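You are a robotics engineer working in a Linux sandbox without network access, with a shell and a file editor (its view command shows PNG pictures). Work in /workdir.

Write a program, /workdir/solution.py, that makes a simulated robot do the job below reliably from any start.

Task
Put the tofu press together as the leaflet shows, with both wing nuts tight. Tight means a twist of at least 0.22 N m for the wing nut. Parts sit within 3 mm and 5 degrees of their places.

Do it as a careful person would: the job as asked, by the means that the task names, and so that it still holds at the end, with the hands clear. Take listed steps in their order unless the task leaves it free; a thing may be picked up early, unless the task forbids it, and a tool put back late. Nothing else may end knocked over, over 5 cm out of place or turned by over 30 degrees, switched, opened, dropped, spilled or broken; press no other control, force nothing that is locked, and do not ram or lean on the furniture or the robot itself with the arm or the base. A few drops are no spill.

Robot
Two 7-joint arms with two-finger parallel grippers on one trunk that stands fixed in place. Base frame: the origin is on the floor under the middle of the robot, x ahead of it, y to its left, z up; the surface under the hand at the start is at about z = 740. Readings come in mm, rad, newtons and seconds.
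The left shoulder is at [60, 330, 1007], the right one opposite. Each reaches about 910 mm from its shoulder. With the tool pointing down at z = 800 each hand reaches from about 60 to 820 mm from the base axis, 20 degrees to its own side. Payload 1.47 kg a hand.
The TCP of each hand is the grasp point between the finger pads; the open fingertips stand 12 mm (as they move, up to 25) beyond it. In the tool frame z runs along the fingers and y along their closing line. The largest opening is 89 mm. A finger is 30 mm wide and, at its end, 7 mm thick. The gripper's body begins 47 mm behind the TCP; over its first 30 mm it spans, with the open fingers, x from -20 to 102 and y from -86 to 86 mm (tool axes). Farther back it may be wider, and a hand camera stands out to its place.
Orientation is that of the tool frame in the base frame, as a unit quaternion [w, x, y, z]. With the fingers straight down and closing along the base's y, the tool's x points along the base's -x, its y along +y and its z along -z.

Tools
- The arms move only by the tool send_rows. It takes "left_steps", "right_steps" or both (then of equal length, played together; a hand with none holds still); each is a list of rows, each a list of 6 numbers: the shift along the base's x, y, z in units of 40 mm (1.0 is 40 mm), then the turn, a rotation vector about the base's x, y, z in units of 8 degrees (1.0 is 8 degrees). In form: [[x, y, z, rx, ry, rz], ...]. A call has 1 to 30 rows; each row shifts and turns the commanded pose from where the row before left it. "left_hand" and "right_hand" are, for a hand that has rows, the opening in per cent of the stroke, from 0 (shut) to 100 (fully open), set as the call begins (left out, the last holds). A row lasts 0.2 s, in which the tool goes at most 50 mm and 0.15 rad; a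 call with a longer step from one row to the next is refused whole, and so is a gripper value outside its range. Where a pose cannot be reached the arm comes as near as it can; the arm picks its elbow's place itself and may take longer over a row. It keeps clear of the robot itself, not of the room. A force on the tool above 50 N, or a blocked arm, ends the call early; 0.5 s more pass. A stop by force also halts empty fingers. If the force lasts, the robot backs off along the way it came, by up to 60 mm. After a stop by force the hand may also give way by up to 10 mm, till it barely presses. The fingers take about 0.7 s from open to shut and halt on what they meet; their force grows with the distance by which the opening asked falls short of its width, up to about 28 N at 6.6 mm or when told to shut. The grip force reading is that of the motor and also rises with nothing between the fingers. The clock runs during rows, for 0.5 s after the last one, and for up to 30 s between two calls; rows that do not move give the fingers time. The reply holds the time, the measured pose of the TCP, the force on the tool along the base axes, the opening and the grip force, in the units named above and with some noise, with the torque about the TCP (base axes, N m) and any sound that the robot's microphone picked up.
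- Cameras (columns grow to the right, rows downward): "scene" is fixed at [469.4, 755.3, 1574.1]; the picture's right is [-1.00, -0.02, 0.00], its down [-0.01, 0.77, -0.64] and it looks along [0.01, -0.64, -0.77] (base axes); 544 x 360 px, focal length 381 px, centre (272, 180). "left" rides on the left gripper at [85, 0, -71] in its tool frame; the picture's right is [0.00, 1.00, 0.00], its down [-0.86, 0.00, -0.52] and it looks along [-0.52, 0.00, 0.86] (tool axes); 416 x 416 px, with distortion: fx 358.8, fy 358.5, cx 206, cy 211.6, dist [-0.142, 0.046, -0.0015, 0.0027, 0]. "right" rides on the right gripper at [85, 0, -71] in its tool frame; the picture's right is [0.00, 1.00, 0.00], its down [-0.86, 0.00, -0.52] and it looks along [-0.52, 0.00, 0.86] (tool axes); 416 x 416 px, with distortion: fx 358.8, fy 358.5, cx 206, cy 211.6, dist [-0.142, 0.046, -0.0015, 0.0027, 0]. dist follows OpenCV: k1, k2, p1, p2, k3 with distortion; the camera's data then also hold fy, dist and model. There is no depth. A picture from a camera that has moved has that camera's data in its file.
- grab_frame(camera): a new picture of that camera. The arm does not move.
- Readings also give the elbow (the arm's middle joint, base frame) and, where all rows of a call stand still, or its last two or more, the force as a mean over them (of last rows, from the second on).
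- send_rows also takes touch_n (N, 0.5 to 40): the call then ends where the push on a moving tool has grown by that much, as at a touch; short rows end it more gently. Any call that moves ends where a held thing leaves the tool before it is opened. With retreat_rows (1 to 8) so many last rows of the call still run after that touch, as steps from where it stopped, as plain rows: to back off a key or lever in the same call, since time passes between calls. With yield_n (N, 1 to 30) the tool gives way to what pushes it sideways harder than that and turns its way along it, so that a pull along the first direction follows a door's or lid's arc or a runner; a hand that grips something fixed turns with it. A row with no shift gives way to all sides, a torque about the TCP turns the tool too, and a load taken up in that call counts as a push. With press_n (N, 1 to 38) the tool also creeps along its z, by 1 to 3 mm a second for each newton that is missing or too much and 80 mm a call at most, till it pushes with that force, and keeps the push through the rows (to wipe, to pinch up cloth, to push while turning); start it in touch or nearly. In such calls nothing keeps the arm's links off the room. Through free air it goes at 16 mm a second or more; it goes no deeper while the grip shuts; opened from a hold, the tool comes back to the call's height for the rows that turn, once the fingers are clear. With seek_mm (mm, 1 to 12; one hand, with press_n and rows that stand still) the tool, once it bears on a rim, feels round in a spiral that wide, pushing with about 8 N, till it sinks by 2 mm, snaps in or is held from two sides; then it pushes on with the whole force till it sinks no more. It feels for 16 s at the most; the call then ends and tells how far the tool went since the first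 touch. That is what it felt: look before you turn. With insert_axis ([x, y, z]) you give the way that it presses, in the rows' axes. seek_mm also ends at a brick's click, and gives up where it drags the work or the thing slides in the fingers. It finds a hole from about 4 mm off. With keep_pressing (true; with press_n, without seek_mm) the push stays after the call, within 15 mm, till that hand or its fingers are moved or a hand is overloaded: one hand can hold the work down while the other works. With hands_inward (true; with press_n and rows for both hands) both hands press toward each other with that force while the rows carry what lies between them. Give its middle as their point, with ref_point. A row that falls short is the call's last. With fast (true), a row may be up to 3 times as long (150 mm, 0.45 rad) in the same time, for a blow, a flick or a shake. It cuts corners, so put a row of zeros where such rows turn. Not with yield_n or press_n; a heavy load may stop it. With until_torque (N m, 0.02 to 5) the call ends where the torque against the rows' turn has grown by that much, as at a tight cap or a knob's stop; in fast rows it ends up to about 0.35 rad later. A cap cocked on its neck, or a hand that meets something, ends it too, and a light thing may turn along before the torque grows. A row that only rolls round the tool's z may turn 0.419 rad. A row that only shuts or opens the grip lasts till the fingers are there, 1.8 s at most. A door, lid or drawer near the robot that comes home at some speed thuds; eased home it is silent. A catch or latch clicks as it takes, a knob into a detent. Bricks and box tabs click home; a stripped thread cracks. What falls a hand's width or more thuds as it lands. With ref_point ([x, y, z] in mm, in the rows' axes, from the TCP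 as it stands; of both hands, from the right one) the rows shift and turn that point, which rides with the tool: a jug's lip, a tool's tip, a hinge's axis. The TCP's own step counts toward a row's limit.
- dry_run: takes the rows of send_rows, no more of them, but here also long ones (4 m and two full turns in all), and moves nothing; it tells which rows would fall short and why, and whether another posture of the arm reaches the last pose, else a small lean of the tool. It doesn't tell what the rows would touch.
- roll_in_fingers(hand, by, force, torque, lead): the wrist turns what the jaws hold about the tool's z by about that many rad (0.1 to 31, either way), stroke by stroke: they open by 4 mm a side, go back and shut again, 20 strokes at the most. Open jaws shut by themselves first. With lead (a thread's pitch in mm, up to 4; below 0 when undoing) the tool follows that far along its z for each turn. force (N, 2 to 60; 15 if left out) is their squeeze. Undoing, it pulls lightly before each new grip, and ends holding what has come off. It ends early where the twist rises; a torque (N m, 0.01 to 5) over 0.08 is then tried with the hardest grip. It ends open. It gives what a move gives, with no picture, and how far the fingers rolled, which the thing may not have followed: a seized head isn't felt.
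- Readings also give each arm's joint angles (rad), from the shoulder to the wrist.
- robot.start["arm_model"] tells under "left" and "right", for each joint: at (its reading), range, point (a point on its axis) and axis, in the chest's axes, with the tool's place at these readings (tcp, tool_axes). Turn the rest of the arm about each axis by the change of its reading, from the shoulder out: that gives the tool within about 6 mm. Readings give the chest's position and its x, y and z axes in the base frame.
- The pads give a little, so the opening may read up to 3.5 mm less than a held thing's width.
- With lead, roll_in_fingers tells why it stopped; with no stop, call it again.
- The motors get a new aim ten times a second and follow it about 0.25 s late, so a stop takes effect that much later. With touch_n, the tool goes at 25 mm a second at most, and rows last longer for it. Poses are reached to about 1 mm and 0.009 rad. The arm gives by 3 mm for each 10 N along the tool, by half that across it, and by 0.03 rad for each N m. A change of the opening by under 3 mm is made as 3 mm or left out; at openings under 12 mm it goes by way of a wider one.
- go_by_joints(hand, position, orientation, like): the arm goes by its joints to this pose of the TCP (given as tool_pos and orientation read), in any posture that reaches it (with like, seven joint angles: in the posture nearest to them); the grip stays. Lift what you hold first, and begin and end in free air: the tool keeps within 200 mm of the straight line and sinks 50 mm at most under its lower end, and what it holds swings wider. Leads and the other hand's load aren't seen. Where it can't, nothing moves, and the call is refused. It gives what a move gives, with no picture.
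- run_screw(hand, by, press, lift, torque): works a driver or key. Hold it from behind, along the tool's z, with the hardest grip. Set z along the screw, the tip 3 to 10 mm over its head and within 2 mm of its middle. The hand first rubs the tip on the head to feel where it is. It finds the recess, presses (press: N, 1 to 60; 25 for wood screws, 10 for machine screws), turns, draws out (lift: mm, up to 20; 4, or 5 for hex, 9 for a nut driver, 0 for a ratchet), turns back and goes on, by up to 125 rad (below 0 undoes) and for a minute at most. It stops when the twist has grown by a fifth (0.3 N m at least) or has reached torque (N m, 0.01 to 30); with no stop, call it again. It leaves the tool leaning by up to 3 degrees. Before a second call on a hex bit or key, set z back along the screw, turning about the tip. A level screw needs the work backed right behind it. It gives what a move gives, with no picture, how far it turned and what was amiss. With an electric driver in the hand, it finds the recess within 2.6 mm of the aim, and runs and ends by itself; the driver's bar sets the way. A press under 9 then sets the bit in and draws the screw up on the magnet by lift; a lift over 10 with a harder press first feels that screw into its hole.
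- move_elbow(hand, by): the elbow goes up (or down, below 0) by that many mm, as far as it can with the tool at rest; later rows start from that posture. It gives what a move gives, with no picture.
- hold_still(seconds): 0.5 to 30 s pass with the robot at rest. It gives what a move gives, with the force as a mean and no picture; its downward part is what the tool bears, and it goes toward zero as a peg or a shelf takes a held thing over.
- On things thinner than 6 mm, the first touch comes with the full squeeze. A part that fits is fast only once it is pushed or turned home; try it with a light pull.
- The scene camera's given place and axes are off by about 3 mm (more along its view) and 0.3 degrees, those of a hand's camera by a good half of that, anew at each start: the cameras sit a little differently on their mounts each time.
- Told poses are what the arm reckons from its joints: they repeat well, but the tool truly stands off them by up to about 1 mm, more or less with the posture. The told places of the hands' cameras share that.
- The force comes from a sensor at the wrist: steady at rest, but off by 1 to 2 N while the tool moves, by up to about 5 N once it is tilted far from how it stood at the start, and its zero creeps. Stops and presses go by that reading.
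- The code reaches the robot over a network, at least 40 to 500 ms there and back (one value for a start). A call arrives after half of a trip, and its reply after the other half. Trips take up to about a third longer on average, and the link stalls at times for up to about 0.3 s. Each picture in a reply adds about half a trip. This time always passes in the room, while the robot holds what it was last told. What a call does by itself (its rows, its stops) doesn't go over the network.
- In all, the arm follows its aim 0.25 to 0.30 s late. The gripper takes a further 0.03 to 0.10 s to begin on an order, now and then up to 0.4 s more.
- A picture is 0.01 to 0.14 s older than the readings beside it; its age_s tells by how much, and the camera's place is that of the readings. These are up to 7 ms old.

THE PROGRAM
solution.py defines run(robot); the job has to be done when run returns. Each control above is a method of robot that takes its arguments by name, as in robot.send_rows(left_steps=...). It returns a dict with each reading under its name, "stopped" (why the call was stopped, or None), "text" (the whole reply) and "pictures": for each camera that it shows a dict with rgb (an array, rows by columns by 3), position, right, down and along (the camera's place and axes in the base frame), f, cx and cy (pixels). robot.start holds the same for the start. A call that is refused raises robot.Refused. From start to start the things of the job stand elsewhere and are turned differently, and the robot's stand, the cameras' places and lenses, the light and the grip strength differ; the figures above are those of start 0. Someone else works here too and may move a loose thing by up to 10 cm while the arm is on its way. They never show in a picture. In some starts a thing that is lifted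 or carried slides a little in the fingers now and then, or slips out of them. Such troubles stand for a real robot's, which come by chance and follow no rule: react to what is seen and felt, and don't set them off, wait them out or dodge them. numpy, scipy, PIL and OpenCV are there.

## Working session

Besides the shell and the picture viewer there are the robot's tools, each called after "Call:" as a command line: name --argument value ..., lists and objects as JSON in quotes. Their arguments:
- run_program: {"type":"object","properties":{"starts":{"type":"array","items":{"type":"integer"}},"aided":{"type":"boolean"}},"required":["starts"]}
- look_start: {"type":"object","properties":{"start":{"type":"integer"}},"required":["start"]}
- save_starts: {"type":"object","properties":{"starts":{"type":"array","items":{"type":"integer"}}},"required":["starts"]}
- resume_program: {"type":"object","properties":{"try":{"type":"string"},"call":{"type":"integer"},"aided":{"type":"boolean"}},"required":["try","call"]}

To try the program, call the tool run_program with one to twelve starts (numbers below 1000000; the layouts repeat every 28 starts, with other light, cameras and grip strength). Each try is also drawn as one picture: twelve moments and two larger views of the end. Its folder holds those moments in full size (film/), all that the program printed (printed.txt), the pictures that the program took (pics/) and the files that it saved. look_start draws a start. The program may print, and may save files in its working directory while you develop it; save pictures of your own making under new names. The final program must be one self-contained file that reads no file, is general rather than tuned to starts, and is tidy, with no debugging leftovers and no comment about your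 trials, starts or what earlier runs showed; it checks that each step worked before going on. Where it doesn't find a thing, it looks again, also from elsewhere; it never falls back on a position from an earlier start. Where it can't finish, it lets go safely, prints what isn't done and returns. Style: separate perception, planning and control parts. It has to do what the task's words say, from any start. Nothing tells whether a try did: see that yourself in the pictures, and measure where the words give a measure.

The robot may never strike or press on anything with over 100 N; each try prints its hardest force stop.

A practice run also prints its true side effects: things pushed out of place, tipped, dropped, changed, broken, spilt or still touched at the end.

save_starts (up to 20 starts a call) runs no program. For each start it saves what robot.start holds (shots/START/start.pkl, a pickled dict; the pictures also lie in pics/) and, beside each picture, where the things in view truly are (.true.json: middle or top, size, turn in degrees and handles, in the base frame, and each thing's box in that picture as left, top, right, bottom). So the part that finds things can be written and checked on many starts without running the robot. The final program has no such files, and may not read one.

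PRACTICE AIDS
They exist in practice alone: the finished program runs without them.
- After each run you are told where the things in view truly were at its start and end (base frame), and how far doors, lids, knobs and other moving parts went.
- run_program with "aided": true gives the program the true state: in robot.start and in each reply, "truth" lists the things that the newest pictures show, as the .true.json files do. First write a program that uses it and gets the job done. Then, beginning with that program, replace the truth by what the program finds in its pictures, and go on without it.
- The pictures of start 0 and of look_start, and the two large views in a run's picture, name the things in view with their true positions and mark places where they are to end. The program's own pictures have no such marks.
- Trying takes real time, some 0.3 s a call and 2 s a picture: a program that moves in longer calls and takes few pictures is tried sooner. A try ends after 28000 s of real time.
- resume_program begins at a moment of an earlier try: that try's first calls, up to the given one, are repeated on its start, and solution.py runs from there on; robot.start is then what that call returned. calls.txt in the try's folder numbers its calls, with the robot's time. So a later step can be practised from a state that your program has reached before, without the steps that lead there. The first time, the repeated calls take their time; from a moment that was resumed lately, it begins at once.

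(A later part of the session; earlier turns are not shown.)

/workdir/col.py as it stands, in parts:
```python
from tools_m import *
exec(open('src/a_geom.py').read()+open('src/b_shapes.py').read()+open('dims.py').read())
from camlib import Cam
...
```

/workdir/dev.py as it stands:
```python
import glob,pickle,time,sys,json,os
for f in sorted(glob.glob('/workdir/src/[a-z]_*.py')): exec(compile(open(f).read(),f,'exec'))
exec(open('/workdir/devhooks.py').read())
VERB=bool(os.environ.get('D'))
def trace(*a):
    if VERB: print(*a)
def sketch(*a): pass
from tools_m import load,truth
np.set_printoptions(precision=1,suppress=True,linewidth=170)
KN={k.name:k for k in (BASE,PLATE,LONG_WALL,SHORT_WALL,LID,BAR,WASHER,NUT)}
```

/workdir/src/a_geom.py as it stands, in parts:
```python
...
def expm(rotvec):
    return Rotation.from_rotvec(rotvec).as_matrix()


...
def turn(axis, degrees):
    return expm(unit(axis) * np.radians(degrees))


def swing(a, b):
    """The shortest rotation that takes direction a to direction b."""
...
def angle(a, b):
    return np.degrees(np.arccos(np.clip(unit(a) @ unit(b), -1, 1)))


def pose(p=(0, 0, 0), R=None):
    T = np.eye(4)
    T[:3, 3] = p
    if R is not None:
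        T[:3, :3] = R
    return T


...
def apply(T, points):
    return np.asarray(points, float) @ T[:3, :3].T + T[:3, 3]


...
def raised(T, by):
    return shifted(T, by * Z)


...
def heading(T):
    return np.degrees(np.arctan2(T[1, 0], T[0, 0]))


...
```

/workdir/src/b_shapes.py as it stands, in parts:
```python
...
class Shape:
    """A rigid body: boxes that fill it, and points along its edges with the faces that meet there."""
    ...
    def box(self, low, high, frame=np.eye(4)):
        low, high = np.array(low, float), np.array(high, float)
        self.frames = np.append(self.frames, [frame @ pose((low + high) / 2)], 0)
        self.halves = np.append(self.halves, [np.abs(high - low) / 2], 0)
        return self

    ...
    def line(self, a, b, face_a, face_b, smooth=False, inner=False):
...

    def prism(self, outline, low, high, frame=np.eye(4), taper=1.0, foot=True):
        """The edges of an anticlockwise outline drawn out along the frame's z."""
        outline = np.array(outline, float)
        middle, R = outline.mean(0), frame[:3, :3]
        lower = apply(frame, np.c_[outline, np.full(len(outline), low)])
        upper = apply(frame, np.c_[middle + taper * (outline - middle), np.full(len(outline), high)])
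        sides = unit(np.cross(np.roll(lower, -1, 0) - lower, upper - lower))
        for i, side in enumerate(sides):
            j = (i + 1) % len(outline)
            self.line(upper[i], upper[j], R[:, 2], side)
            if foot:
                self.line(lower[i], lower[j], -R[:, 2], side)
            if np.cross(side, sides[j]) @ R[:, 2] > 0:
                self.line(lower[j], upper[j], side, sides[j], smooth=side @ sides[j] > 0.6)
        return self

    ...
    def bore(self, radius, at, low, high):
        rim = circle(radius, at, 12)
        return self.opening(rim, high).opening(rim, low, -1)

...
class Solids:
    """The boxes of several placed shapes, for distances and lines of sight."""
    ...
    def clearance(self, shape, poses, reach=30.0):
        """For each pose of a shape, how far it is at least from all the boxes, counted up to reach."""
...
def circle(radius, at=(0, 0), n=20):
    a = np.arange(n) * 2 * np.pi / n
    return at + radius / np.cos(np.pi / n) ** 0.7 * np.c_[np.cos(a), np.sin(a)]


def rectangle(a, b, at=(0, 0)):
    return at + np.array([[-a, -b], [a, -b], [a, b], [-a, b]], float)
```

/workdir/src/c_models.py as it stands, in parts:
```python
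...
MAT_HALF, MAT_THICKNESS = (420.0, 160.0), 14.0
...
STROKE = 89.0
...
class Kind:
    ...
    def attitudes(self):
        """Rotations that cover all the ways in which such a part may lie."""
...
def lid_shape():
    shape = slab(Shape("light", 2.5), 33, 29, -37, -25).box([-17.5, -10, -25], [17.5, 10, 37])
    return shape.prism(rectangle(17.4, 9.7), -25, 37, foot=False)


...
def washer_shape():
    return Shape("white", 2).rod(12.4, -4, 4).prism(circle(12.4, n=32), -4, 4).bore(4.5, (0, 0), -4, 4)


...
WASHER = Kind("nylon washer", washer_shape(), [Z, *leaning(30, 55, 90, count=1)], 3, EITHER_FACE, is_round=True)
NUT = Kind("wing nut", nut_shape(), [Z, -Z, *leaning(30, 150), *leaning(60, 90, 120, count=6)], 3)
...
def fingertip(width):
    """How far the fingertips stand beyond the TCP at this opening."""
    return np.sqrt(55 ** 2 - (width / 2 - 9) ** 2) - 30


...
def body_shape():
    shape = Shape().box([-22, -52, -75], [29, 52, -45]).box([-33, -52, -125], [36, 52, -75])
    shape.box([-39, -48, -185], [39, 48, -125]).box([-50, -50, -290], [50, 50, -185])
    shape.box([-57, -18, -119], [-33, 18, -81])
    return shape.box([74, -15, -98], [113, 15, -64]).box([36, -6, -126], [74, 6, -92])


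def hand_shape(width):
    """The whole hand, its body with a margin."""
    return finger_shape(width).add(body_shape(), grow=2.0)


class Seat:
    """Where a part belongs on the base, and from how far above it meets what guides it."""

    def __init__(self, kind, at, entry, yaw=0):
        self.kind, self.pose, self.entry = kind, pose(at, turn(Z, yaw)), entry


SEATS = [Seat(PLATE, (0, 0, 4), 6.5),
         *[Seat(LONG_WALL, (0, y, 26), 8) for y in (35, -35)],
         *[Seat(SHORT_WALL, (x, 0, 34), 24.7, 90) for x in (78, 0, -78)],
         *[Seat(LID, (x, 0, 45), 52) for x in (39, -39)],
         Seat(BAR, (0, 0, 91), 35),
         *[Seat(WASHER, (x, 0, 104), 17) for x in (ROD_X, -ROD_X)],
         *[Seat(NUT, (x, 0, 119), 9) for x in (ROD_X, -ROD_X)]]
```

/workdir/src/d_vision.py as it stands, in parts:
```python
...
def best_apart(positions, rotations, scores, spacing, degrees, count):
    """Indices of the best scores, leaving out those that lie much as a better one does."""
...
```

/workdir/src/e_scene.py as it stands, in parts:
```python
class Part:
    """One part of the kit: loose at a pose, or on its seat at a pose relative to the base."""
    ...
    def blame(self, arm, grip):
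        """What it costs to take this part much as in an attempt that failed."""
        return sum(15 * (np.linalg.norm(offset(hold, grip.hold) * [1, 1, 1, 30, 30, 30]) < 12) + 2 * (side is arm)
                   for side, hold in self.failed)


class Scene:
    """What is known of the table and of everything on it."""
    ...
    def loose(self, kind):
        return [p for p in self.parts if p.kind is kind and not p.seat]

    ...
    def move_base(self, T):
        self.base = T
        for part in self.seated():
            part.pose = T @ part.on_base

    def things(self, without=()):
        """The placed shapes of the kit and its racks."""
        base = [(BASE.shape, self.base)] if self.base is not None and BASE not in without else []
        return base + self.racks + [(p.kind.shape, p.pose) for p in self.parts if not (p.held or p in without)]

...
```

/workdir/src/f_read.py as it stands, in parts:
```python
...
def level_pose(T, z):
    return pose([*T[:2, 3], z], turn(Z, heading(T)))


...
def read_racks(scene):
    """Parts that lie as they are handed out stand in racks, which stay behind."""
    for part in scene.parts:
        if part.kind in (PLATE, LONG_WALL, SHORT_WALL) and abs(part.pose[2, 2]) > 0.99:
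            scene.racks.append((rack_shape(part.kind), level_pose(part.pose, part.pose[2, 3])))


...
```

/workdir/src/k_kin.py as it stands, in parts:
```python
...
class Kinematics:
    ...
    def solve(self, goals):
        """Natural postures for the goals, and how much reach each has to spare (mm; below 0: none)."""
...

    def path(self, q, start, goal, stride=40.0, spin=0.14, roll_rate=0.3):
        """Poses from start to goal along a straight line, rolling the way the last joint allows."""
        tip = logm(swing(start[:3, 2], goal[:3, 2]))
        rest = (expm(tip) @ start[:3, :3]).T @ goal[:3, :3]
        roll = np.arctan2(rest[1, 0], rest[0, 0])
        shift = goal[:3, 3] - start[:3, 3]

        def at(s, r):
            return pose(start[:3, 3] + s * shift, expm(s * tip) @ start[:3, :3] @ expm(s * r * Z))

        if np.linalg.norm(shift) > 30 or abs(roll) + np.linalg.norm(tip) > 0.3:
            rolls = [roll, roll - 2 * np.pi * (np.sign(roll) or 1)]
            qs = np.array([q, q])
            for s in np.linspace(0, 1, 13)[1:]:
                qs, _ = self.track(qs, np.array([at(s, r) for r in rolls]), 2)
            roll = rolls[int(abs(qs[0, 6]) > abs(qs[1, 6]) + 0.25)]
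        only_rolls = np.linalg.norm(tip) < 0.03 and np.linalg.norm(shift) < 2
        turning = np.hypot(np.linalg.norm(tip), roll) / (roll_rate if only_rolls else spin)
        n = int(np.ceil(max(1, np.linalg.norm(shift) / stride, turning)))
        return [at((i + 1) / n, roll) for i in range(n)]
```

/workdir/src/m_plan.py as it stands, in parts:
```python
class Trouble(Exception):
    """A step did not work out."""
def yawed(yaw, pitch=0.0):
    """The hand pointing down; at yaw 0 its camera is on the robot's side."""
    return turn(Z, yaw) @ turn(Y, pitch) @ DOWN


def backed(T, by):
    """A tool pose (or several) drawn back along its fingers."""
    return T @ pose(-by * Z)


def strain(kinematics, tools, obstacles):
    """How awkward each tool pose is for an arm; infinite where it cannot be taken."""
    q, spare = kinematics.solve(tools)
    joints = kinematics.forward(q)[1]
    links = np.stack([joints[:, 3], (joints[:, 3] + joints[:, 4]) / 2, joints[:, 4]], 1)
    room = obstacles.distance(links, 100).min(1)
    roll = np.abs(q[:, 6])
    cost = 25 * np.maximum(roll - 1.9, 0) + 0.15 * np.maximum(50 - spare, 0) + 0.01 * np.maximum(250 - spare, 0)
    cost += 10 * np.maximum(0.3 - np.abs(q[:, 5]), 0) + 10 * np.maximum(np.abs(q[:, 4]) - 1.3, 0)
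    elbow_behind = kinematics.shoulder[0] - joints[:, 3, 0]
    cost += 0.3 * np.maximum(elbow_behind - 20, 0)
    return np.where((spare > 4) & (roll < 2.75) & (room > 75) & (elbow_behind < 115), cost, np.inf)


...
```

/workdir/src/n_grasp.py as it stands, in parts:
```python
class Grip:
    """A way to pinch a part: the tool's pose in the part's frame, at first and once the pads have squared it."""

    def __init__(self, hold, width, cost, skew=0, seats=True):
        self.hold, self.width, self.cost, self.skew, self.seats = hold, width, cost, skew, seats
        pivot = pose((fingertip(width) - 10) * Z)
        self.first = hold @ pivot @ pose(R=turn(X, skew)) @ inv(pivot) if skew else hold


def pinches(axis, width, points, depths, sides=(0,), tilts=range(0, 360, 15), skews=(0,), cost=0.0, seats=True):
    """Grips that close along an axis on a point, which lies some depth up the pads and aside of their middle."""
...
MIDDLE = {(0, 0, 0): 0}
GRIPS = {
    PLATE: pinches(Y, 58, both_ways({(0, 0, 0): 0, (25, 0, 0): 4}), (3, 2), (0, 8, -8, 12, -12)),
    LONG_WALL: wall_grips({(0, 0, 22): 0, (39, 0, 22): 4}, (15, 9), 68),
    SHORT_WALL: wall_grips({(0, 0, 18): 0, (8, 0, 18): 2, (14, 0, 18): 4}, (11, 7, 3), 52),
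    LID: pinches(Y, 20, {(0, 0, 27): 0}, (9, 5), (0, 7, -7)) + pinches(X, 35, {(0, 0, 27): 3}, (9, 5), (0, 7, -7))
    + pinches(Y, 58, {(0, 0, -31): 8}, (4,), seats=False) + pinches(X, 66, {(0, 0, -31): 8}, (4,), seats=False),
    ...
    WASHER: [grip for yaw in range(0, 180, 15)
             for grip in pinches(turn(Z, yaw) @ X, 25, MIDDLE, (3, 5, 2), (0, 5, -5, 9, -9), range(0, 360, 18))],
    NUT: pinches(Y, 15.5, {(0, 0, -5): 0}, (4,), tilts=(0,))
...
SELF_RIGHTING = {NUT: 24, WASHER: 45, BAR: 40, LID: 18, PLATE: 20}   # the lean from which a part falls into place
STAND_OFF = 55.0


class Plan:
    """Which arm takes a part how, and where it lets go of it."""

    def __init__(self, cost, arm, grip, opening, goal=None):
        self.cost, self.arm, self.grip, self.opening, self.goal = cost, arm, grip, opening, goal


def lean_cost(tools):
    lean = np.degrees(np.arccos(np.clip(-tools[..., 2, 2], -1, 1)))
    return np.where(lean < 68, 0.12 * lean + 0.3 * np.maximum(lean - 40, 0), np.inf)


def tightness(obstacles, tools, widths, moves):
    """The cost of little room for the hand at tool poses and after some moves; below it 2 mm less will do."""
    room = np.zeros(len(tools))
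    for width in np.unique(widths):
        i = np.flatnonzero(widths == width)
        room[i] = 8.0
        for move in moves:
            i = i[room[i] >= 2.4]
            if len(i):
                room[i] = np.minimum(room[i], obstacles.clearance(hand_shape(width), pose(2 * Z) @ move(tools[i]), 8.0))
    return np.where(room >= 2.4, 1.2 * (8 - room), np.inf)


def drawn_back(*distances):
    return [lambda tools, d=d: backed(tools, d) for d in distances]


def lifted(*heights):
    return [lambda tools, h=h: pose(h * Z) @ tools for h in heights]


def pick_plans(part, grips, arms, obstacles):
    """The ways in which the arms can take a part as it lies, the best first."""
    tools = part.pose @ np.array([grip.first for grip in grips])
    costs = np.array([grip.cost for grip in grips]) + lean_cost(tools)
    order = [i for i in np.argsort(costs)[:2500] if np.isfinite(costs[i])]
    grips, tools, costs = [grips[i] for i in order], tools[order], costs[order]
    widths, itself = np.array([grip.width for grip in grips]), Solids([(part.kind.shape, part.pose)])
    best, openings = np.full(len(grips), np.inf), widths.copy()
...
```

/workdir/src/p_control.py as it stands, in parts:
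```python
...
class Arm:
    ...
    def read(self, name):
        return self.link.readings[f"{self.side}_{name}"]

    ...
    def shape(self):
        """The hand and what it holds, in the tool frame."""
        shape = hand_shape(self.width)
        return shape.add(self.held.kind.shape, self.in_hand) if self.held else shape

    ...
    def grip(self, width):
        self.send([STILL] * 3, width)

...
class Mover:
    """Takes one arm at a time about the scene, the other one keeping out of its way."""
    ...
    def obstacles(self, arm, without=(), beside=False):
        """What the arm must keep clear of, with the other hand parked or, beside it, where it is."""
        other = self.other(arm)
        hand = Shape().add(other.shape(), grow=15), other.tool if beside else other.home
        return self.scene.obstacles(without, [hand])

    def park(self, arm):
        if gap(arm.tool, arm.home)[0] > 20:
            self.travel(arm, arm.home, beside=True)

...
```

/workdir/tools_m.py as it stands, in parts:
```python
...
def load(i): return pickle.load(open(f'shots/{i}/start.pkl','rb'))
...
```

View /workdir/tmp/m.png

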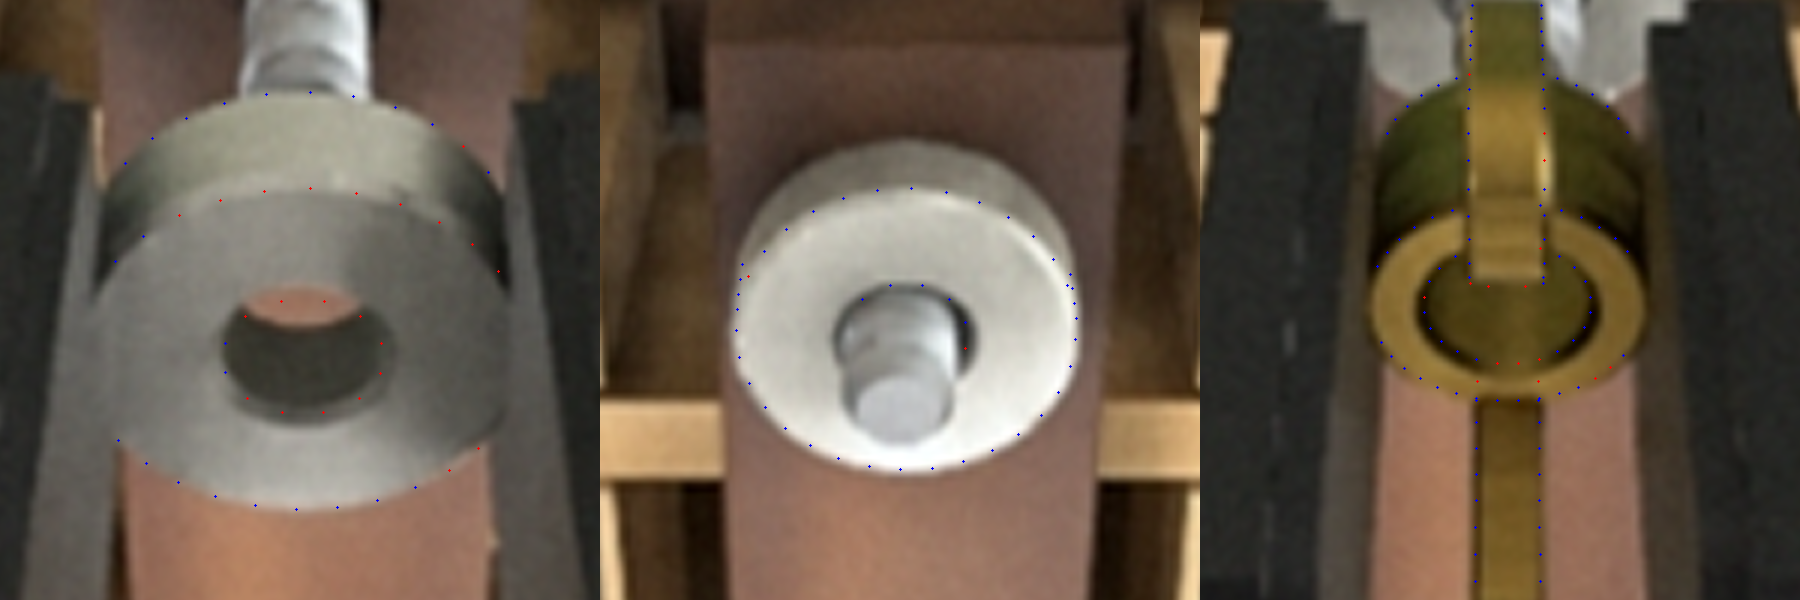

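```bash
cd /workdir && python - <<'EOF'
def sub(f,*pairs):
    s=open(f).read()
    for a,b in zip(pairs[::2],pairs[1::2]):
        assert a in s,(f,a); s=s.replace(a,b)
    open(f,'w').write(s)
sub('src/b_shapes.py','''    def prism(self, outline, low, high, frame=np.eye(4), taper=1.0, foot=True):
        """The edges of an anticlockwise outline drawn out along the frame's z."""
        outline = np.array(outline, float)
        middle, R = outline.mean(0), frame[:3, :3]
        lower = apply(frame, np.c_[outline, np.full(len(outline), low)])
        upper = apply(frame, np.c_[middle + taper * (outline - middle), np.full(len(outline), high)])
''','''    def prism(self, outline, low, high, frame=np.eye(4), knob=False):
        """The edges of an anticlockwise outline drawn out along the frame's z; a knob is rounded and has no foot."""
        R = frame[:3, :3]
        lower, upper = (apply(frame, np.c_[outline, np.full(len(outline), z)]) for z in (low, high))
''','''            self.line(upper[i], upper[j], R[:, 2], side)
            if foot:''','''            self.line(upper[i], upper[j], R[:, 2], side, smooth=knob)
            if not knob:''','smooth=side @ sides[j] > 0.6','smooth=knob or side @ sides[j] > 0.6')
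sub('src/c_models.py','shape.prism(rectangle(17.4, 9.7), -25, 37, foot=False)','shape.prism(rectangle(17.5, 9.8), -25, 36.6, knob=True)',
 '.prism(circle(12.4, n=32), -4, 4).bore(4.5, (0, 0), -4, 4)','.prism(circle(12.35, n=32), -3.85, 3.85).bore(4.8, (0, 0), -3.85, 3.85)',
 '''    """Where a part belongs on the base, and from how far above it meets what guides it."""

    def __init__(self, kind, at, entry, yaw=0):
        self.kind, self.pose, self.entry = kind, pose(at, turn(Z, yaw)), entry
''','''    """Where a part belongs on the base, how far above that it meets its guides, and how far above it is safely in."""

    def __init__(self, kind, at, entry, inside, yaw=0):
        self.kind, self.pose, self.entry, self.inside = kind, pose(at, turn(Z, yaw)), entry, inside
''','(0, 0, 4), 6.5)','(0, 0, 4), 6.5, 2.2)','(0, y, 26), 8)','(0, y, 26), 8, 2.2)','24.7, 90)','24.7, 3, 90)','45), 52)','45), 52, 4)','91), 35)','91), 35, 4)','104), 17)','104), 17, 11)','119), 9)','119), 9, 10.5)')
sub('src/m_plan.py','''    cost += 10 * np.maximum(0.3 - np.abs(q[:, 5]), 0) + 10 * np.maximum(np.abs(q[:, 4]) - 1.3, 0)
''','''    cost += 20 * np.clip(0.35 - q[:, 5], 0, 0.7) + 10 * np.maximum(np.abs(q[:, 4]) - 1.3, 0)
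''','''    return np.where((spare > 4) & (roll < 2.75) & (room > 75) & (elbow_behind < 115), cost, np.inf)
''','''    fine = (spare > 4) & (roll < 2.75) & (room > 75) & (elbow_behind < 115) & (np.abs(q[:, 2]) < 1.1)
    return np.where(fine, cost, np.inf)
''')
sub('src/k_kin.py','''    def path(self''','''    def may_reach(self, goals):
        return np.linalg.norm(goals[:, :3, 3] - 247 * goals[:, :3, 2] - self.shoulder, axis=1) < 725

    def path(self''')
s=open('src/n_grasp.py').read()
head=s[:s.index('class Plan:')]
head=head.replace('''    """A way to pinch a part: the tool's pose in the part's frame, at first and once the pads have squared it."""

    def __init__(self, hold, width, cost, skew=0, seats=True):
        self.hold, self.width, self.cost, self.skew, self.seats = hold, width, cost, skew, seats
''','''    """A way to pinch a part: the tool's pose in the part's frame, at first and once the pads have squared it."""

    def __init__(self, hold, width, cost, skew=0, seats=True, firm=True):
        self.hold, self.width, self.cost, self.skew, self.seats, self.firm = hold, width, cost, skew, seats, firm
''').replace('''for grip in pinches(turn(Z, yaw) @ X, 25, MIDDLE, (3, 5, 2), (0, 5, -5, 9, -9), range(0, 360, 18))],''','''for grip in pinches(turn(Z, yaw) @ X, 24.5, MIDDLE, (3, 5, 2), (0, 5, -5, 9, -9), range(0, 360, 18))]
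    + pinches(Z, 8, MIDDLE, (-2, -5), (0, 6, -6, 10, -10), cost=5, seats=False),''')
head=head.replace('''STAND_OFF = 55.0
''','''STAND_OFF = 55.0
BY_THE_WINGS = pose((fingertip(42) - 2) * Z, turn(Z, 90) @ DOWN)   # the tool in the frame of a nut that it turns


def rough_grips(part):
    """Pinches from above on whatever a small part offers as it lies; it may turn in them."""
    grips, points = [], apply(part.pose, part.kind.shape.edge)
    for yaw, pitch, side, depth in itertools.product(range(0, 360, 15), (0, 20, -20), (0, 6, -6, 11, -11),
                                                     (8, 5, 2, -2)):
        frame = pose(part.pose[:3, 3], yawed(yaw, pitch)) @ pose([side, 0, depth])
        local = apply(inv(frame), points)
        local = local[(np.abs(local[:, 0]) < 13) & (local[:, 2] < -1.5)]
        if len(local) > 0.15 * len(points):
            low, high = local[:, 1].min(), local[:, 1].max()
            ends = [local[np.abs(local[:, 1] - y) < 0.7][:, ::2] for y in (low, high)]
            askew = np.degrees(np.arctan2(np.linalg.norm(ends[0][:, None] - ends[1], axis=2).min(), high - low))
            margin = min(np.minimum(15 - np.abs(end[:, 0]), -end[:, 1]).max() for end in ends)
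            tool = frame @ pose([0, (low + high) / 2, -fingertip(high - low)])
            cost = 10 + 0.4 * askew + 3 * max(0, 5 - margin) + 0.3 * abs(side) + 0.5 * (8 - depth)
            grips.append(Grip(inv(part.pose) @ tool, 2 * np.ceil((high - low) / 2), cost, seats=False, firm=False))
    return grips
''')
tail='''class Plan:
    """Which arm takes a part how, where it lets go of it, and from how far above it comes there."""

    def __init__(self, cost, arm, grip, opening, goal=None, rise=None):
        self.cost, self.arm, self.grip, self.opening, self.goal, self.rise = cost, arm, grip, opening, goal, rise


def lean_cost(tools):
    lean = np.degrees(np.arccos(np.clip(-tools[..., 2, 2], -1, 1)))
    return np.where(lean < 68, 0.14 * lean + 0.3 * np.maximum(lean - 40, 0), np.inf)


def tightness(obstacles, tools, widths, moves):
    """The cost of little room for the hand at tool poses and after some moves; below it 2 mm less will do."""
    room = np.zeros(len(tools))
    for width in np.unique(widths):
        i = np.flatnonzero(widths == width)
        room[i] = 8.0
        for move in moves:
            i = i[room[i] >= 2.4]
            if len(i):
                room[i] = np.minimum(room[i], obstacles.clearance(hand_shape(width), pose(2 * Z) @ move(tools[i]), 8.0))
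    return np.where(room >= 2.4, 1.2 * (8 - room), np.inf)


def drawn_back(*distances):
    return [lambda tools, d=d: backed(tools, d) for d in distances]


def lifted(*heights):
    return [lambda tools, h=h: pose(h * Z) @ tools for h in heights]


def cheapest(costs, count):
    order = np.argsort(costs)[:count]
    return order[np.isfinite(costs[order])]


def pick_plans(part, grips, arms, obstacles):
    """The ways in which the arms can take a part as it lies, the best first."""
    tools = part.pose @ np.array([grip.first for grip in grips])
    costs = np.array([grip.cost for grip in grips]) + lean_cost(tools)
    costs[~np.any([arm.kinematics.may_reach(tools) for arm in arms], 0)] = np.inf
    order = cheapest(costs, 3000)
    grips, tools, costs = [grips[i] for i in order], tools[order], costs[order]
    widths, itself = np.array([grip.width for grip in grips]), Solids([(part.kind.shape, part.pose)])
    best, openings = np.full(len(grips), np.inf), widths.copy()
    for spare, extra in ((14, 0), (8, 3)):
        wide = np.minimum(widths + spare, STROKE)
        cost = extra + tightness(obstacles[None], tools, wide, drawn_back(0, 15, 35, STAND_OFF))
        cost += tightness(itself, pose(-2 * Z) @ tools, wide, drawn_back(0)) * 0.01
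        openings, best = np.where(cost < best, wide, openings), np.minimum(cost, best)
    costs = costs + best + 0.01 * tightness(obstacles[None], tools, widths + 1, drawn_back(0) + lifted(12))
    plans = []
    for arm in arms:
        order = cheapest(np.where(arm.kinematics.may_reach(tools), costs, np.inf), 700)
        if len(order):
            ends = backed(tools[order], STAND_OFF)
            effort = np.max([strain(arm.kinematics, T, obstacles[arm])
                             for T in (tools[order], ends, pose(20 * Z) @ tools[order])], 0)
            effort[obstacles[arm].clearance(body_shape(), ends, 5.0) < 4] = np.inf
            plans += [Plan(costs[i] + e + part.blame(arm, grips[i]), arm, grips[i], openings[i])
                      for i, e in zip(order, effort) if np.isfinite(e)]
    return sorted(plans, key=lambda plan: plan.cost)


def best_plan(picks, goals_of, obstacles, rises):
    """The cheapest pick together with a goal, from goals_of(grip), at which the hand can let go."""
    best, pairs = None, []
    for n, pick in enumerate(picks):
        if best is None or pick.cost < best.cost:
            pairs += [(pick, goal, extra) for goal, extra in goals_of(pick.grip)]
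        if len(pairs) < 300 and n + 1 < len(picks):
            continue
        for arm in dict.fromkeys(pick.arm for pick, _, _ in pairs):
            mine = [pair for pair in pairs if pair[0].arm is arm]
            tools = np.array([goal @ pick.grip.hold for pick, goal, _ in mine])
            costs = np.array([pick.cost + extra for pick, _, extra in mine]) + lean_cost(tools)
            widths = np.array([pick.grip.width + 10 for pick, _, _ in mine])
            i = np.flatnonzero((costs < (best.cost if best else np.inf)) & arm.kinematics.may_reach(tools))
            room = tightness(obstacles[arm], tools[i], widths[i], drawn_back(0, 20, 45) + lifted(10, 25, rises[0]))
            i, room = i[np.isfinite(room)], room[np.isfinite(room)]
            if len(i):
                low, *high = (strain(arm.kinematics, pose(h * Z) @ tools[i], obstacles[arm]) for h in (0, *rises))
                totals = costs[i] + room + np.maximum(low, high) + 5 * np.arange(len(rises))[:, None]
                level, k = np.unravel_index(np.argmin(totals), totals.shape)
                if totals[level, k] < (best.cost if best else np.inf):
                    pick, goal, _ = mine[i[k]]
                    best = Plan(totals[level, k], arm, pick.grip, pick.opening, goal, rises[level])
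        pairs = []
    return best


def plan_seating(scene, part, seat, arms, obstacles):
    """How to take a part and put it straight on its seat; a washer may slide down the last bit by itself."""
    kind, target = part.kind, scene.base @ seat.pose
    goals = [(raised(target, fall) @ pose(R=turn(Z, yaw) @ S), 1.0 * fall)
             for yaw in (range(0, 360, 20) if kind.small else (0,)) for S in kind.symmetry[::2 if kind.small else 1]
             for fall in {WASHER: (0, 7), NUT: (7,)}.get(kind, (0,))]
    if kind is NUT:
        goals = [(T, 0) for T, _ in goals]
    picks = pick_plans(part, [grip for grip in GRIPS[kind] if grip.seats], arms, obstacles)
    plan = best_plan(picks, lambda grip: [(T, cost) for T, cost in goals if (T @ grip.hold)[2, 2] < -0.37], obstacles,
                     (seat.entry + 45, seat.entry + 22))
    if plan:
        plan.goal[2, 3] = target[2, 3]
        if kind is NUT:
            plan.goal = plan.goal @ pose(R=expm((1.7 - plan.arm.kinematics.solve([plan.goal @ plan.grip.hold])[0][0, 6]) * Z))
    return plan


def plan_turning(nut, arms, obstacles):
    """The arm that turns a nut best, and its pose on the wings with room for a long stroke."""
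    tools, options = np.array([nut @ pose(R=turn(Z, yaw)) @ BY_THE_WINGS for yaw in (0, 180)]), []
    for arm in arms:
        rolls = arm.kinematics.solve(tools)[0][:, 6]
        k = np.argmin(np.abs((rolls - 0.7 + np.pi) % (2 * np.pi) - np.pi))
        halfway = tools[k] @ pose(R=expm(rolls[k] * Z))
        options.append((strain(arm.kinematics, [halfway, backed(halfway, 25)], obstacles).max(), arm, tools[k]))
    cost, arm, tool = min(options, key=lambda option: option[0])
    if not np.isfinite(cost):
        raise Trouble("no hand can reach the wing nut")
    return arm, tool


def free_places(scene, kind, near, obstacles):
    """Level poses on the mat where a part can stand with room round it, each with a cost."""
    grid = itertools.product(np.arange(-390, 391, 30), np.arange(-135, 136, 15))
    spots = apply(scene.mat, [(x, y, -kind.corners[:, 2].min()) for x, y in grid])
    poses = np.array([pose(p, turn(Z, yaw)) for p in spots for yaw in ((0,) if kind.small else range(0, 180, 30))])
    reach = np.abs(kind.corners).max(0)
    if kind.small:
        reach[:2] = kind.radius
    footprint = Shape().box(-reach, reach)
    corners = (inv(scene.mat) @ poses)[:, :2] @ np.c_[footprint.corners()[0], np.ones(8)].T
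    poses = poses[(np.abs(corners).max(2) < np.subtract(MAT_HALF, 25 if kind.small else 0)).all(1)]
    room = obstacles.clearance(footprint, poses, 70.0)
    costs = 0.3 * (70 - room) + 0.01 * np.linalg.norm(poses[:, :3, 3] - near, axis=1)
    costs += 0.05 * np.maximum(np.abs(poses[:, 0, 3] - 490) - 70, 0) + np.where(room < 12, np.inf, 0)
    best = best_apart(poses[:, :3, 3], poses[:, :3, :3], -costs, 70, 20, 4 if kind.small else 12)
    turns = range(0, 360, 30) if kind.small else (0, 180)
    return [(poses[i] @ pose(R=turn(Z, yaw)), costs[i]) for i in best if np.isfinite(costs[i]) for yaw in turns]


@functools.lru_cache(None)
def hand_corners(width):
    return np.vstack([hand_shape(width + spare).corners().reshape(-1, 3) for spare in (0, 10)])


def lowest_pose(kind, grip, attitude):
    """A part in this attitude over a free place, as low as it and the hand can go; and how far it then falls."""
    rest = -(kind.corners @ attitude[2]).min()
    height = max(rest, 1.0 - apply(pose(R=attitude) @ grip.hold, hand_corners(grip.width))[:, 2].min())
    return pose((height + kind.corners[:, 2].min()) * Z, attitude), height - rest


def upright_attitudes(part, grip):
    """Attitudes from which a part falls upright, leaning so as to bring the hand more above it; with costs."""
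    for S in part.kind.symmetry[::2]:
        fingers = S @ grip.hold[:3, 2]
        for lean in np.linspace(0, SELF_RIGHTING.get(part.kind, 0), 4):
            if lean == 0 or lean < angle(fingers, -Z):
                yield turn(np.cross(fingers, -Z) + 1e-9 * X, lean) @ S, 0.25 * lean


def lying_attitudes(part, grip):
    """A part's attitude levelled on its nearest side, and as it is; with costs."""
    R = part.pose[:3, :3]
    up = R[:, np.argmax(np.abs(R[2]))]
    options = [(swing(up * np.sign(up[2]), Z) @ R, 0), (R, 6)]
    return [(turn(Z, -heading(A)) @ A, cost) for A, cost in options[not grip.firm:]]


def resting_goals(scene, part, attitudes):
    """A function that gives for a grip the poses, with costs, in which it can set a part down in the open."""
    places = free_places(scene, part.kind, part.pose[:3, 3], Solids(scene.things([part]) + scene.walls))

    @functools.lru_cache(None)
    def goals_of(grip):
        options = []
        for attitude, cost in attitudes(part, grip):
            T, fall = lowest_pose(part.kind, grip, attitude)
            lean = lean_cost(T @ grip.hold)
            if fall < 5 and np.isfinite(lean):
                options.append((cost + 2 * fall + lean, cost + 2 * fall, T))
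        if not options:
            return []
        _, cost, T = min(options, key=lambda option: option[0])
        return [(place @ T, cost + extra) for place, extra in places]

    return goals_of


def plan_setting_down(scene, part, grips, attitudes, arms, obstacles):
    """How to take a part with one of these grips and set it down in the open in one of these attitudes."""
    goals_of = resting_goals(scene, part, attitudes)
    grips = [grip for grip in grips if np.isfinite(lean_cost(part.pose @ grip.first)) and goals_of(grip)]
    return best_plan(pick_plans(part, grips, arms, obstacles)[:120], goals_of, obstacles, (40,)) if grips else None


def plan_next(scene, seat, arms, obstacles_without):
    """The part to take next for a seat, the plan for it, and whether that leads straight to the seat."""
    parts = {part: obstacles_without(part) for part in scene.loose(seat.kind)}
    stages = [(0, lambda part: plan_seating(scene, part, seat, arms, parts[part])),
              (30, lambda part: plan_setting_down(scene, part, GRIPS[part.kind], upright_attitudes, arms, parts[part])),
              (60, lambda part: plan_setting_down(scene, part, GRIPS[part.kind] + rough_grips(part) * part.kind.small,
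                                                  lying_attitudes, arms, parts[part]))]
    best = np.inf, None, None, None
    for detour, planner in stages:
        for part in parts if best[0] > detour + 10 else ():
            plan = planner(part)
            if plan and plan.cost + detour < best[0]:
                best = plan.cost + detour, part, plan, detour == 0
    if best[1] is None:
        raise Trouble(f"there is no way to take the {seat.kind.name}")
    return best[1:]


'''
tail=tail.replace('''    goals = [(raised(target, fall) @ pose(R=turn(Z, yaw) @ S), 1.0 * fall)
''','''    goals = [(raised(target, fall) @ pose(R=turn(Z, yaw) @ S), fall * (kind is WASHER))
''').replace('''    if kind is NUT:
        goals = [(T, 0) for T, _ in goals]
''','').replace("GRIPS[part.kind] + rough_grips(part) * part.kind.small","GRIPS[part.kind] + rough_grips(part)")
head=head.replace('''    grips, points = [], apply(part.pose, part.kind.shape.edge)
''','''    if not part.kind.small:
        return []
    grips, points = [], apply(part.pose, part.kind.shape.edge)
''')
open('src/n_grasp.py','w').write(head+tail)
sub('src/p_control.py','''    def park(self''','''    def obstacles_without(self, part):
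        """For each arm, and under None for both, what is in the way of taking a part."""
        return {None: self.scene.obstacles([part]), **{arm: self.obstacles(arm, [part]) for arm in self.arms}}

    def park(self''')
EOF
cat > t_plan.py <<'EOF'
from dev import *
class FR:
    class Refused(Exception): pass
    def __init__(s,start): s.start=start
def scene_from_rec(n):
    f=f'tmp/scene{n}.pkl'
    sc=Scene(); sc.base,sc.mat,w,ps=pickle.load(open(f,'rb'))
    for fr,h,T in w: s=Shape(); s.frames,s.halves=fr,h; sc.walls.append((s,T))
    sc.parts=[Part(KN[k],T) for k,T in ps]; read_racks(sc); sc.unexplored=[]
    return sc
def tell(tag,part,pl,t0):
    a=part.pose@pl.grip.first; b=pl.goal@pl.grip.hold
    if V_ or tag!='seat' or pl.cost>24: print('  ',tag,part.kind.name,part.pose[:3,3].round(),'%.0f'%angle(part.pose[:3,2],Z),pl.arm.side[0],'cost %.0f'%pl.cost,'w',pl.grip.width,'' if pl.grip.firm else 'rough','lean %.0f %.0f'%(angle(a[:3,2],-Z),angle(b[:3,2],-Z)),'skew',pl.grip.skew,'goal',pl.goal[:3,3].round(),'%.0f'%angle(pl.goal[:3,2],Z),'rise',pl.rise,'%.1fs'%(time.time()-t0))
def simulate(sc,m):
    for seat in SEATS:
        if not sc.loose(seat.kind): continue
        for k in range(4):
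            t0=time.time()
            try: part,pl,straight=plan_next(sc,seat,m.arms,m.obstacles_without)
            except Trouble as e: print('   NONE',e,[p.pose[:3,3].round() for p in sc.loose(seat.kind)]); part=sc.loose(seat.kind)[0]; break
            tell('seat' if straight else 'down',part,pl,t0)
            if straight: break
            up=angle(pl.goal[:3,2],Z); up=min(up,180-up) if len(part.kind.symmetry)>2 else up
            if up<=SELF_RIGHTING.get(part.kind,0)+1: part.pose=level_pose(pl.goal,754-part.kind.corners[:,2].min())
            elif part.kind is NUT: part.pose=pose([*pl.goal[:2,3],762],turn(Z,40)@turn(X,90))
            else: part.pose=pl.goal
        part.seat=seat; part.on_base=seat.pose; sc.move_base(sc.base)
        if seat.kind is NUT:
            try: plan_turning(raised(part.pose,7),m.arms,sc.obstacles())
            except Trouble as e: print('   ',e)
if __name__=='__main__':
  V_=os.environ.get('V')
  for n in map(int,sys.argv[1:]):
    sc=scene_from_rec(n); m=Mover(FR(load(n%28)),sc); print(n); T0=time.time()
    simulate(sc,m); print('   total %.0fs'%(time.time()-T0))
EOF
ls tmp/scene*; (python t_plan.py 2 32 35 38 > tmp/a.txt 2>&1 & python t_plan.py 0 44 49 52 55 > tmp/b.txt 2>&1; wait); cat tmp/a.txt tmp/b.txt
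```

```text
tmp/scene0.pkl
tmp/scene2.pkl
tmp/scene32.pkl
tmp/scene35.pkl
tmp/scene38.pkl
tmp/scene44.pkl
tmp/scene49.pkl
tmp/scene52.pkl
tmp/scene55.pkl
2
   seat long wall [775. 295. 788.] 0 l cost 29 w 10  lean 16 15 skew 4 goal [685.  -0. 802.] 0 rise 53 0.3s
   seat short wall [ 776. -245.  780.] 0 r cost 38 w 10  lean 30 30 skew -4 goal [650. -78. 810.] 0 rise 69.7 0.5s
   NONE there is no way to take the press bar [array([775.,   0., 763.])]
   down wing nut [ 556. -301.  765.] 0 r cost 9 w 42  lean 0 0 skew 0 goal [ 546. -301.  765.] 0 rise 40 1.4s
   down wing nut [ 546. -301.  765.] 0 r cost 9 w 42  lean 0 0 skew 0 goal [ 546. -301.  765.] 0 rise 40 1.5s
   down wing nut [ 546. -301.  765.] 0 r cost 9 w 42  lean 0 0 skew 0 goal [ 546. -301.  765.] 0 rise 40 1.5s
   down wing nut [ 546. -301.  765.] 0 r cost 9 w 42  lean 0 0 skew 0 goal [ 546. -301.  765.] 0 rise 40 1.4s
   down wing nut [475.   7. 750.] 85 r cost 43 w 30.0 rough lean 0 0 skew 0 goal [ 546. -241.  764.] 85 rise 40 1.8s
   down wing nut [ 546. -241.  762.] 90 r cost 13 w 42  lean 0 0 skew 0 goal [ 546. -241.  761.] 90 rise 40 3.4s
   down wing nut [ 546. -241.  762.] 90 r cost 13 w 42  lean 0 0 skew 0 goal [ 546. -241.  761.] 90 rise 40 3.2s
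   down wing nut [ 546. -241.  762.] 90 r cost 13 w 42  lean 0 0 skew 0 goal [ 546. -241.  761.] 90 rise 40 3.4s
   total 30s
32
   down nylon washer [432. 270. 752.] 89 l cost 47 w 8  lean 3 45 skew 0 goal [481. 299. 765.] 45 rise 40 4.6s
   down nylon washer [481. 299. 758.] 0 l cost 21 w 24.5  lean 0 0 skew 0 goal [481. 299. 758.] 0 rise 40 10.5s
   down nylon washer [481. 299. 758.] 0 l cost 21 w 24.5  lean 0 0 skew 0 goal [481. 299. 758.] 0 rise 40 10.8s
   down nylon washer [481. 299. 758.] 0 l cost 21 w 24.5  lean 0 0 skew 0 goal [481. 299. 758.] 0 rise 40 10.3s
   down wing nut [ 505. -300.  765.] 0 r cost 8 w 42  lean 0 0 skew 0 goal [ 496. -331.  765.] 0 rise 40 2.3s
   down wing nut [ 496. -331.  765.] 0 r cost 8 w 42  lean 0 0 skew 0 goal [ 496. -331.  765.] 0 rise 40 2.2s
   down wing nut [ 496. -331.  765.] 0 r cost 8 w 42  lean 0 0 skew 0 goal [ 496. -331.  765.] 0 rise 40 2.2s
   down wing nut [ 496. -331.  765.] 0 r cost 8 w 42  lean 0 0 skew 0 goal [ 496. -331.  765.] 0 rise 40 2.2s
   down wing nut [ 486. -234.  762.] 90 r cost 13 w 42  lean 0 0 skew 0 goal [ 496. -241.  761.] 90 rise 40 3.3s
   down wing nut [ 496. -241.  762.] 90 r cost 13 w 42  lean 0 0 skew 0 goal [ 496. -241.  761.] 90 rise 40 3.6s
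   down wing nut [ 496. -241.  762.] 90 r cost 13 w 42  lean 0 0 skew 0 goal [ 496. -241.  761.] 90 rise 40 3.8s
   down wing nut [ 496. -241.  762.] 90 r cost 13 w 42  lean 0 0 skew 0 goal [ 496. -241.  761.] 90 rise 40 3.8s
   total 72s
35
   down wing nut [321. -43. 747.] 119 r cost 45 w 42.0 rough lean 0 0 skew 0 goal [ 394. -289.  761.] 119 rise 40 1.8s
   down wing nut [ 394. -289.  762.] 90 r cost 14 w 42  lean 0 0 skew 0 goal [ 394. -289.  761.] 90 rise 40 3.6s
   down wing nut [ 394. -289.  762.] 90 r cost 14 w 42  lean 0 0 skew 0 goal [ 394. -289.  761.] 90 rise 40 3.4s
   down wing nut [ 394. -289.  762.] 90 r cost 14 w 42  lean 0 0 skew 0 goal [ 394. -289.  761.] 90 rise 40 3.4s
   total 23s
38
   down wing nut [ 428. -113.  750.] 143 r cost 46 w 40.0 rough lean 0 0 skew 0 goal [ 496. -141.  763.] 143 rise 40 1.8s
   down wing nut [ 496. -141.  762.] 90 r cost 13 w 42  lean 0 0 skew 0 goal [ 496. -141.  761.] 90 rise 40 4.5s
   down wing nut [ 496. -141.  762.] 90 r cost 13 w 42  lean 0 0 skew 0 goal [ 496. -141.  761.] 90 rise 40 4.4s
   down wing nut [ 496. -141.  762.] 90 r cost 13 w 42  lean 0 0 skew 0 goal [ 496. -141.  761.] 90 rise 40 4.7s
   total 33s
0
   down wing nut [418.  83. 762.] 92 r cost 44 w 42  lean 32 36 skew 0 goal [ 447. -140.  767.] 24 rise 40 3.8s
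   total 24s
44
   seat nylon washer [723. 104. 744.] 0 l cost 25 w 24.5  lean 0 0 skew 0 goal [550. -25. 880.] 0 rise 62 0.7s
   down wing nut [ 382. -189.  751.] 74 r cost 49 w 40.0 rough lean 0 0 skew 0 goal [ 444. -199.  765.] 74 rise 40 1.7s
   down wing nut [ 444. -199.  762.] 90 r cost 12 w 42  lean 0 0 skew 0 goal [ 444. -199.  761.] 90 rise 40 4.4s
   down wing nut [ 444. -199.  762.] 90 r cost 12 w 42  lean 0 0 skew 0 goal [ 444. -199.  761.] 90 rise 40 4.2s
   down wing nut [ 444. -199.  762.] 90 r cost 12 w 42  lean 0 0 skew 0 goal [ 444. -199.  761.] 90 rise 40 4.4s
   total 30s
49
   seat nylon washer [282. -65. 752.] 56 l cost 32 w 24.5  lean 39 18 skew 0 goal [ 450. -125.  880.] 0 rise 62 1.0s
   down wing nut [ 623. -334.  747.] 90 r cost 52 w 26.0 rough lean 0 0 skew 0 goal [ 555. -360.  761.] 90 rise 40 1.6s
   down wing nut [ 555. -360.  762.] 90 r cost 16 w 42  lean 0 0 skew 0 goal [ 555. -360.  761.] 90 rise 40 3.6s
   down wing nut [ 555. -360.  762.] 90 r cost 16 w 42  lean 0 0 skew 0 goal [ 555. -360.  761.] 90 rise 40 3.6s
   down wing nut [ 555. -360.  762.] 90 r cost 16 w 42  lean 0 0 skew 0 goal [ 555. -360.  761.] 90 rise 40 3.7s
   total 32s
52
   seat nylon washer [ 232. -103.  751.] 46 l cost 34 w 24.5  lean 46 0 skew 0 goal [400. -25. 880.] 0 rise 62 1.0s
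   down wing nut [ 316. -314.  761.] 89 r cost 53 w 42  lean 39 34 skew 0 goal [ 506. -260.  766.] 16 rise 40 4.1s
   total 23s
55
   down press bar [692.  78. 755.] 90 l cost 41 w 18  lean 15 50 skew 0 goal [365. -10. 794.] 140 rise 40 1.0s
   down wing nut [ 425. -322.  761.] 89 r cost 15 w 42  lean 1 0 skew 0 goal [ 395. -310.  761.] 90 rise 40 3.6s
   down wing nut [ 395. -310.  762.] 90 r cost 14 w 42  lean 0 0 skew 0 goal [ 395. -310.  761.] 90 rise 40 3.9s
   down wing nut [ 395. -310.  762.] 90 r cost 14 w 42  lean 0 0 skew 0 goal [ 395. -310.  761.] 90 rise 40 3.9s
   down wing nut [ 395. -310.  762.] 90 r cost 14 w 42  lean 0 0 skew 0 goal [ 395. -310.  761.] 90 rise 40 3.9s
   total 36s
```

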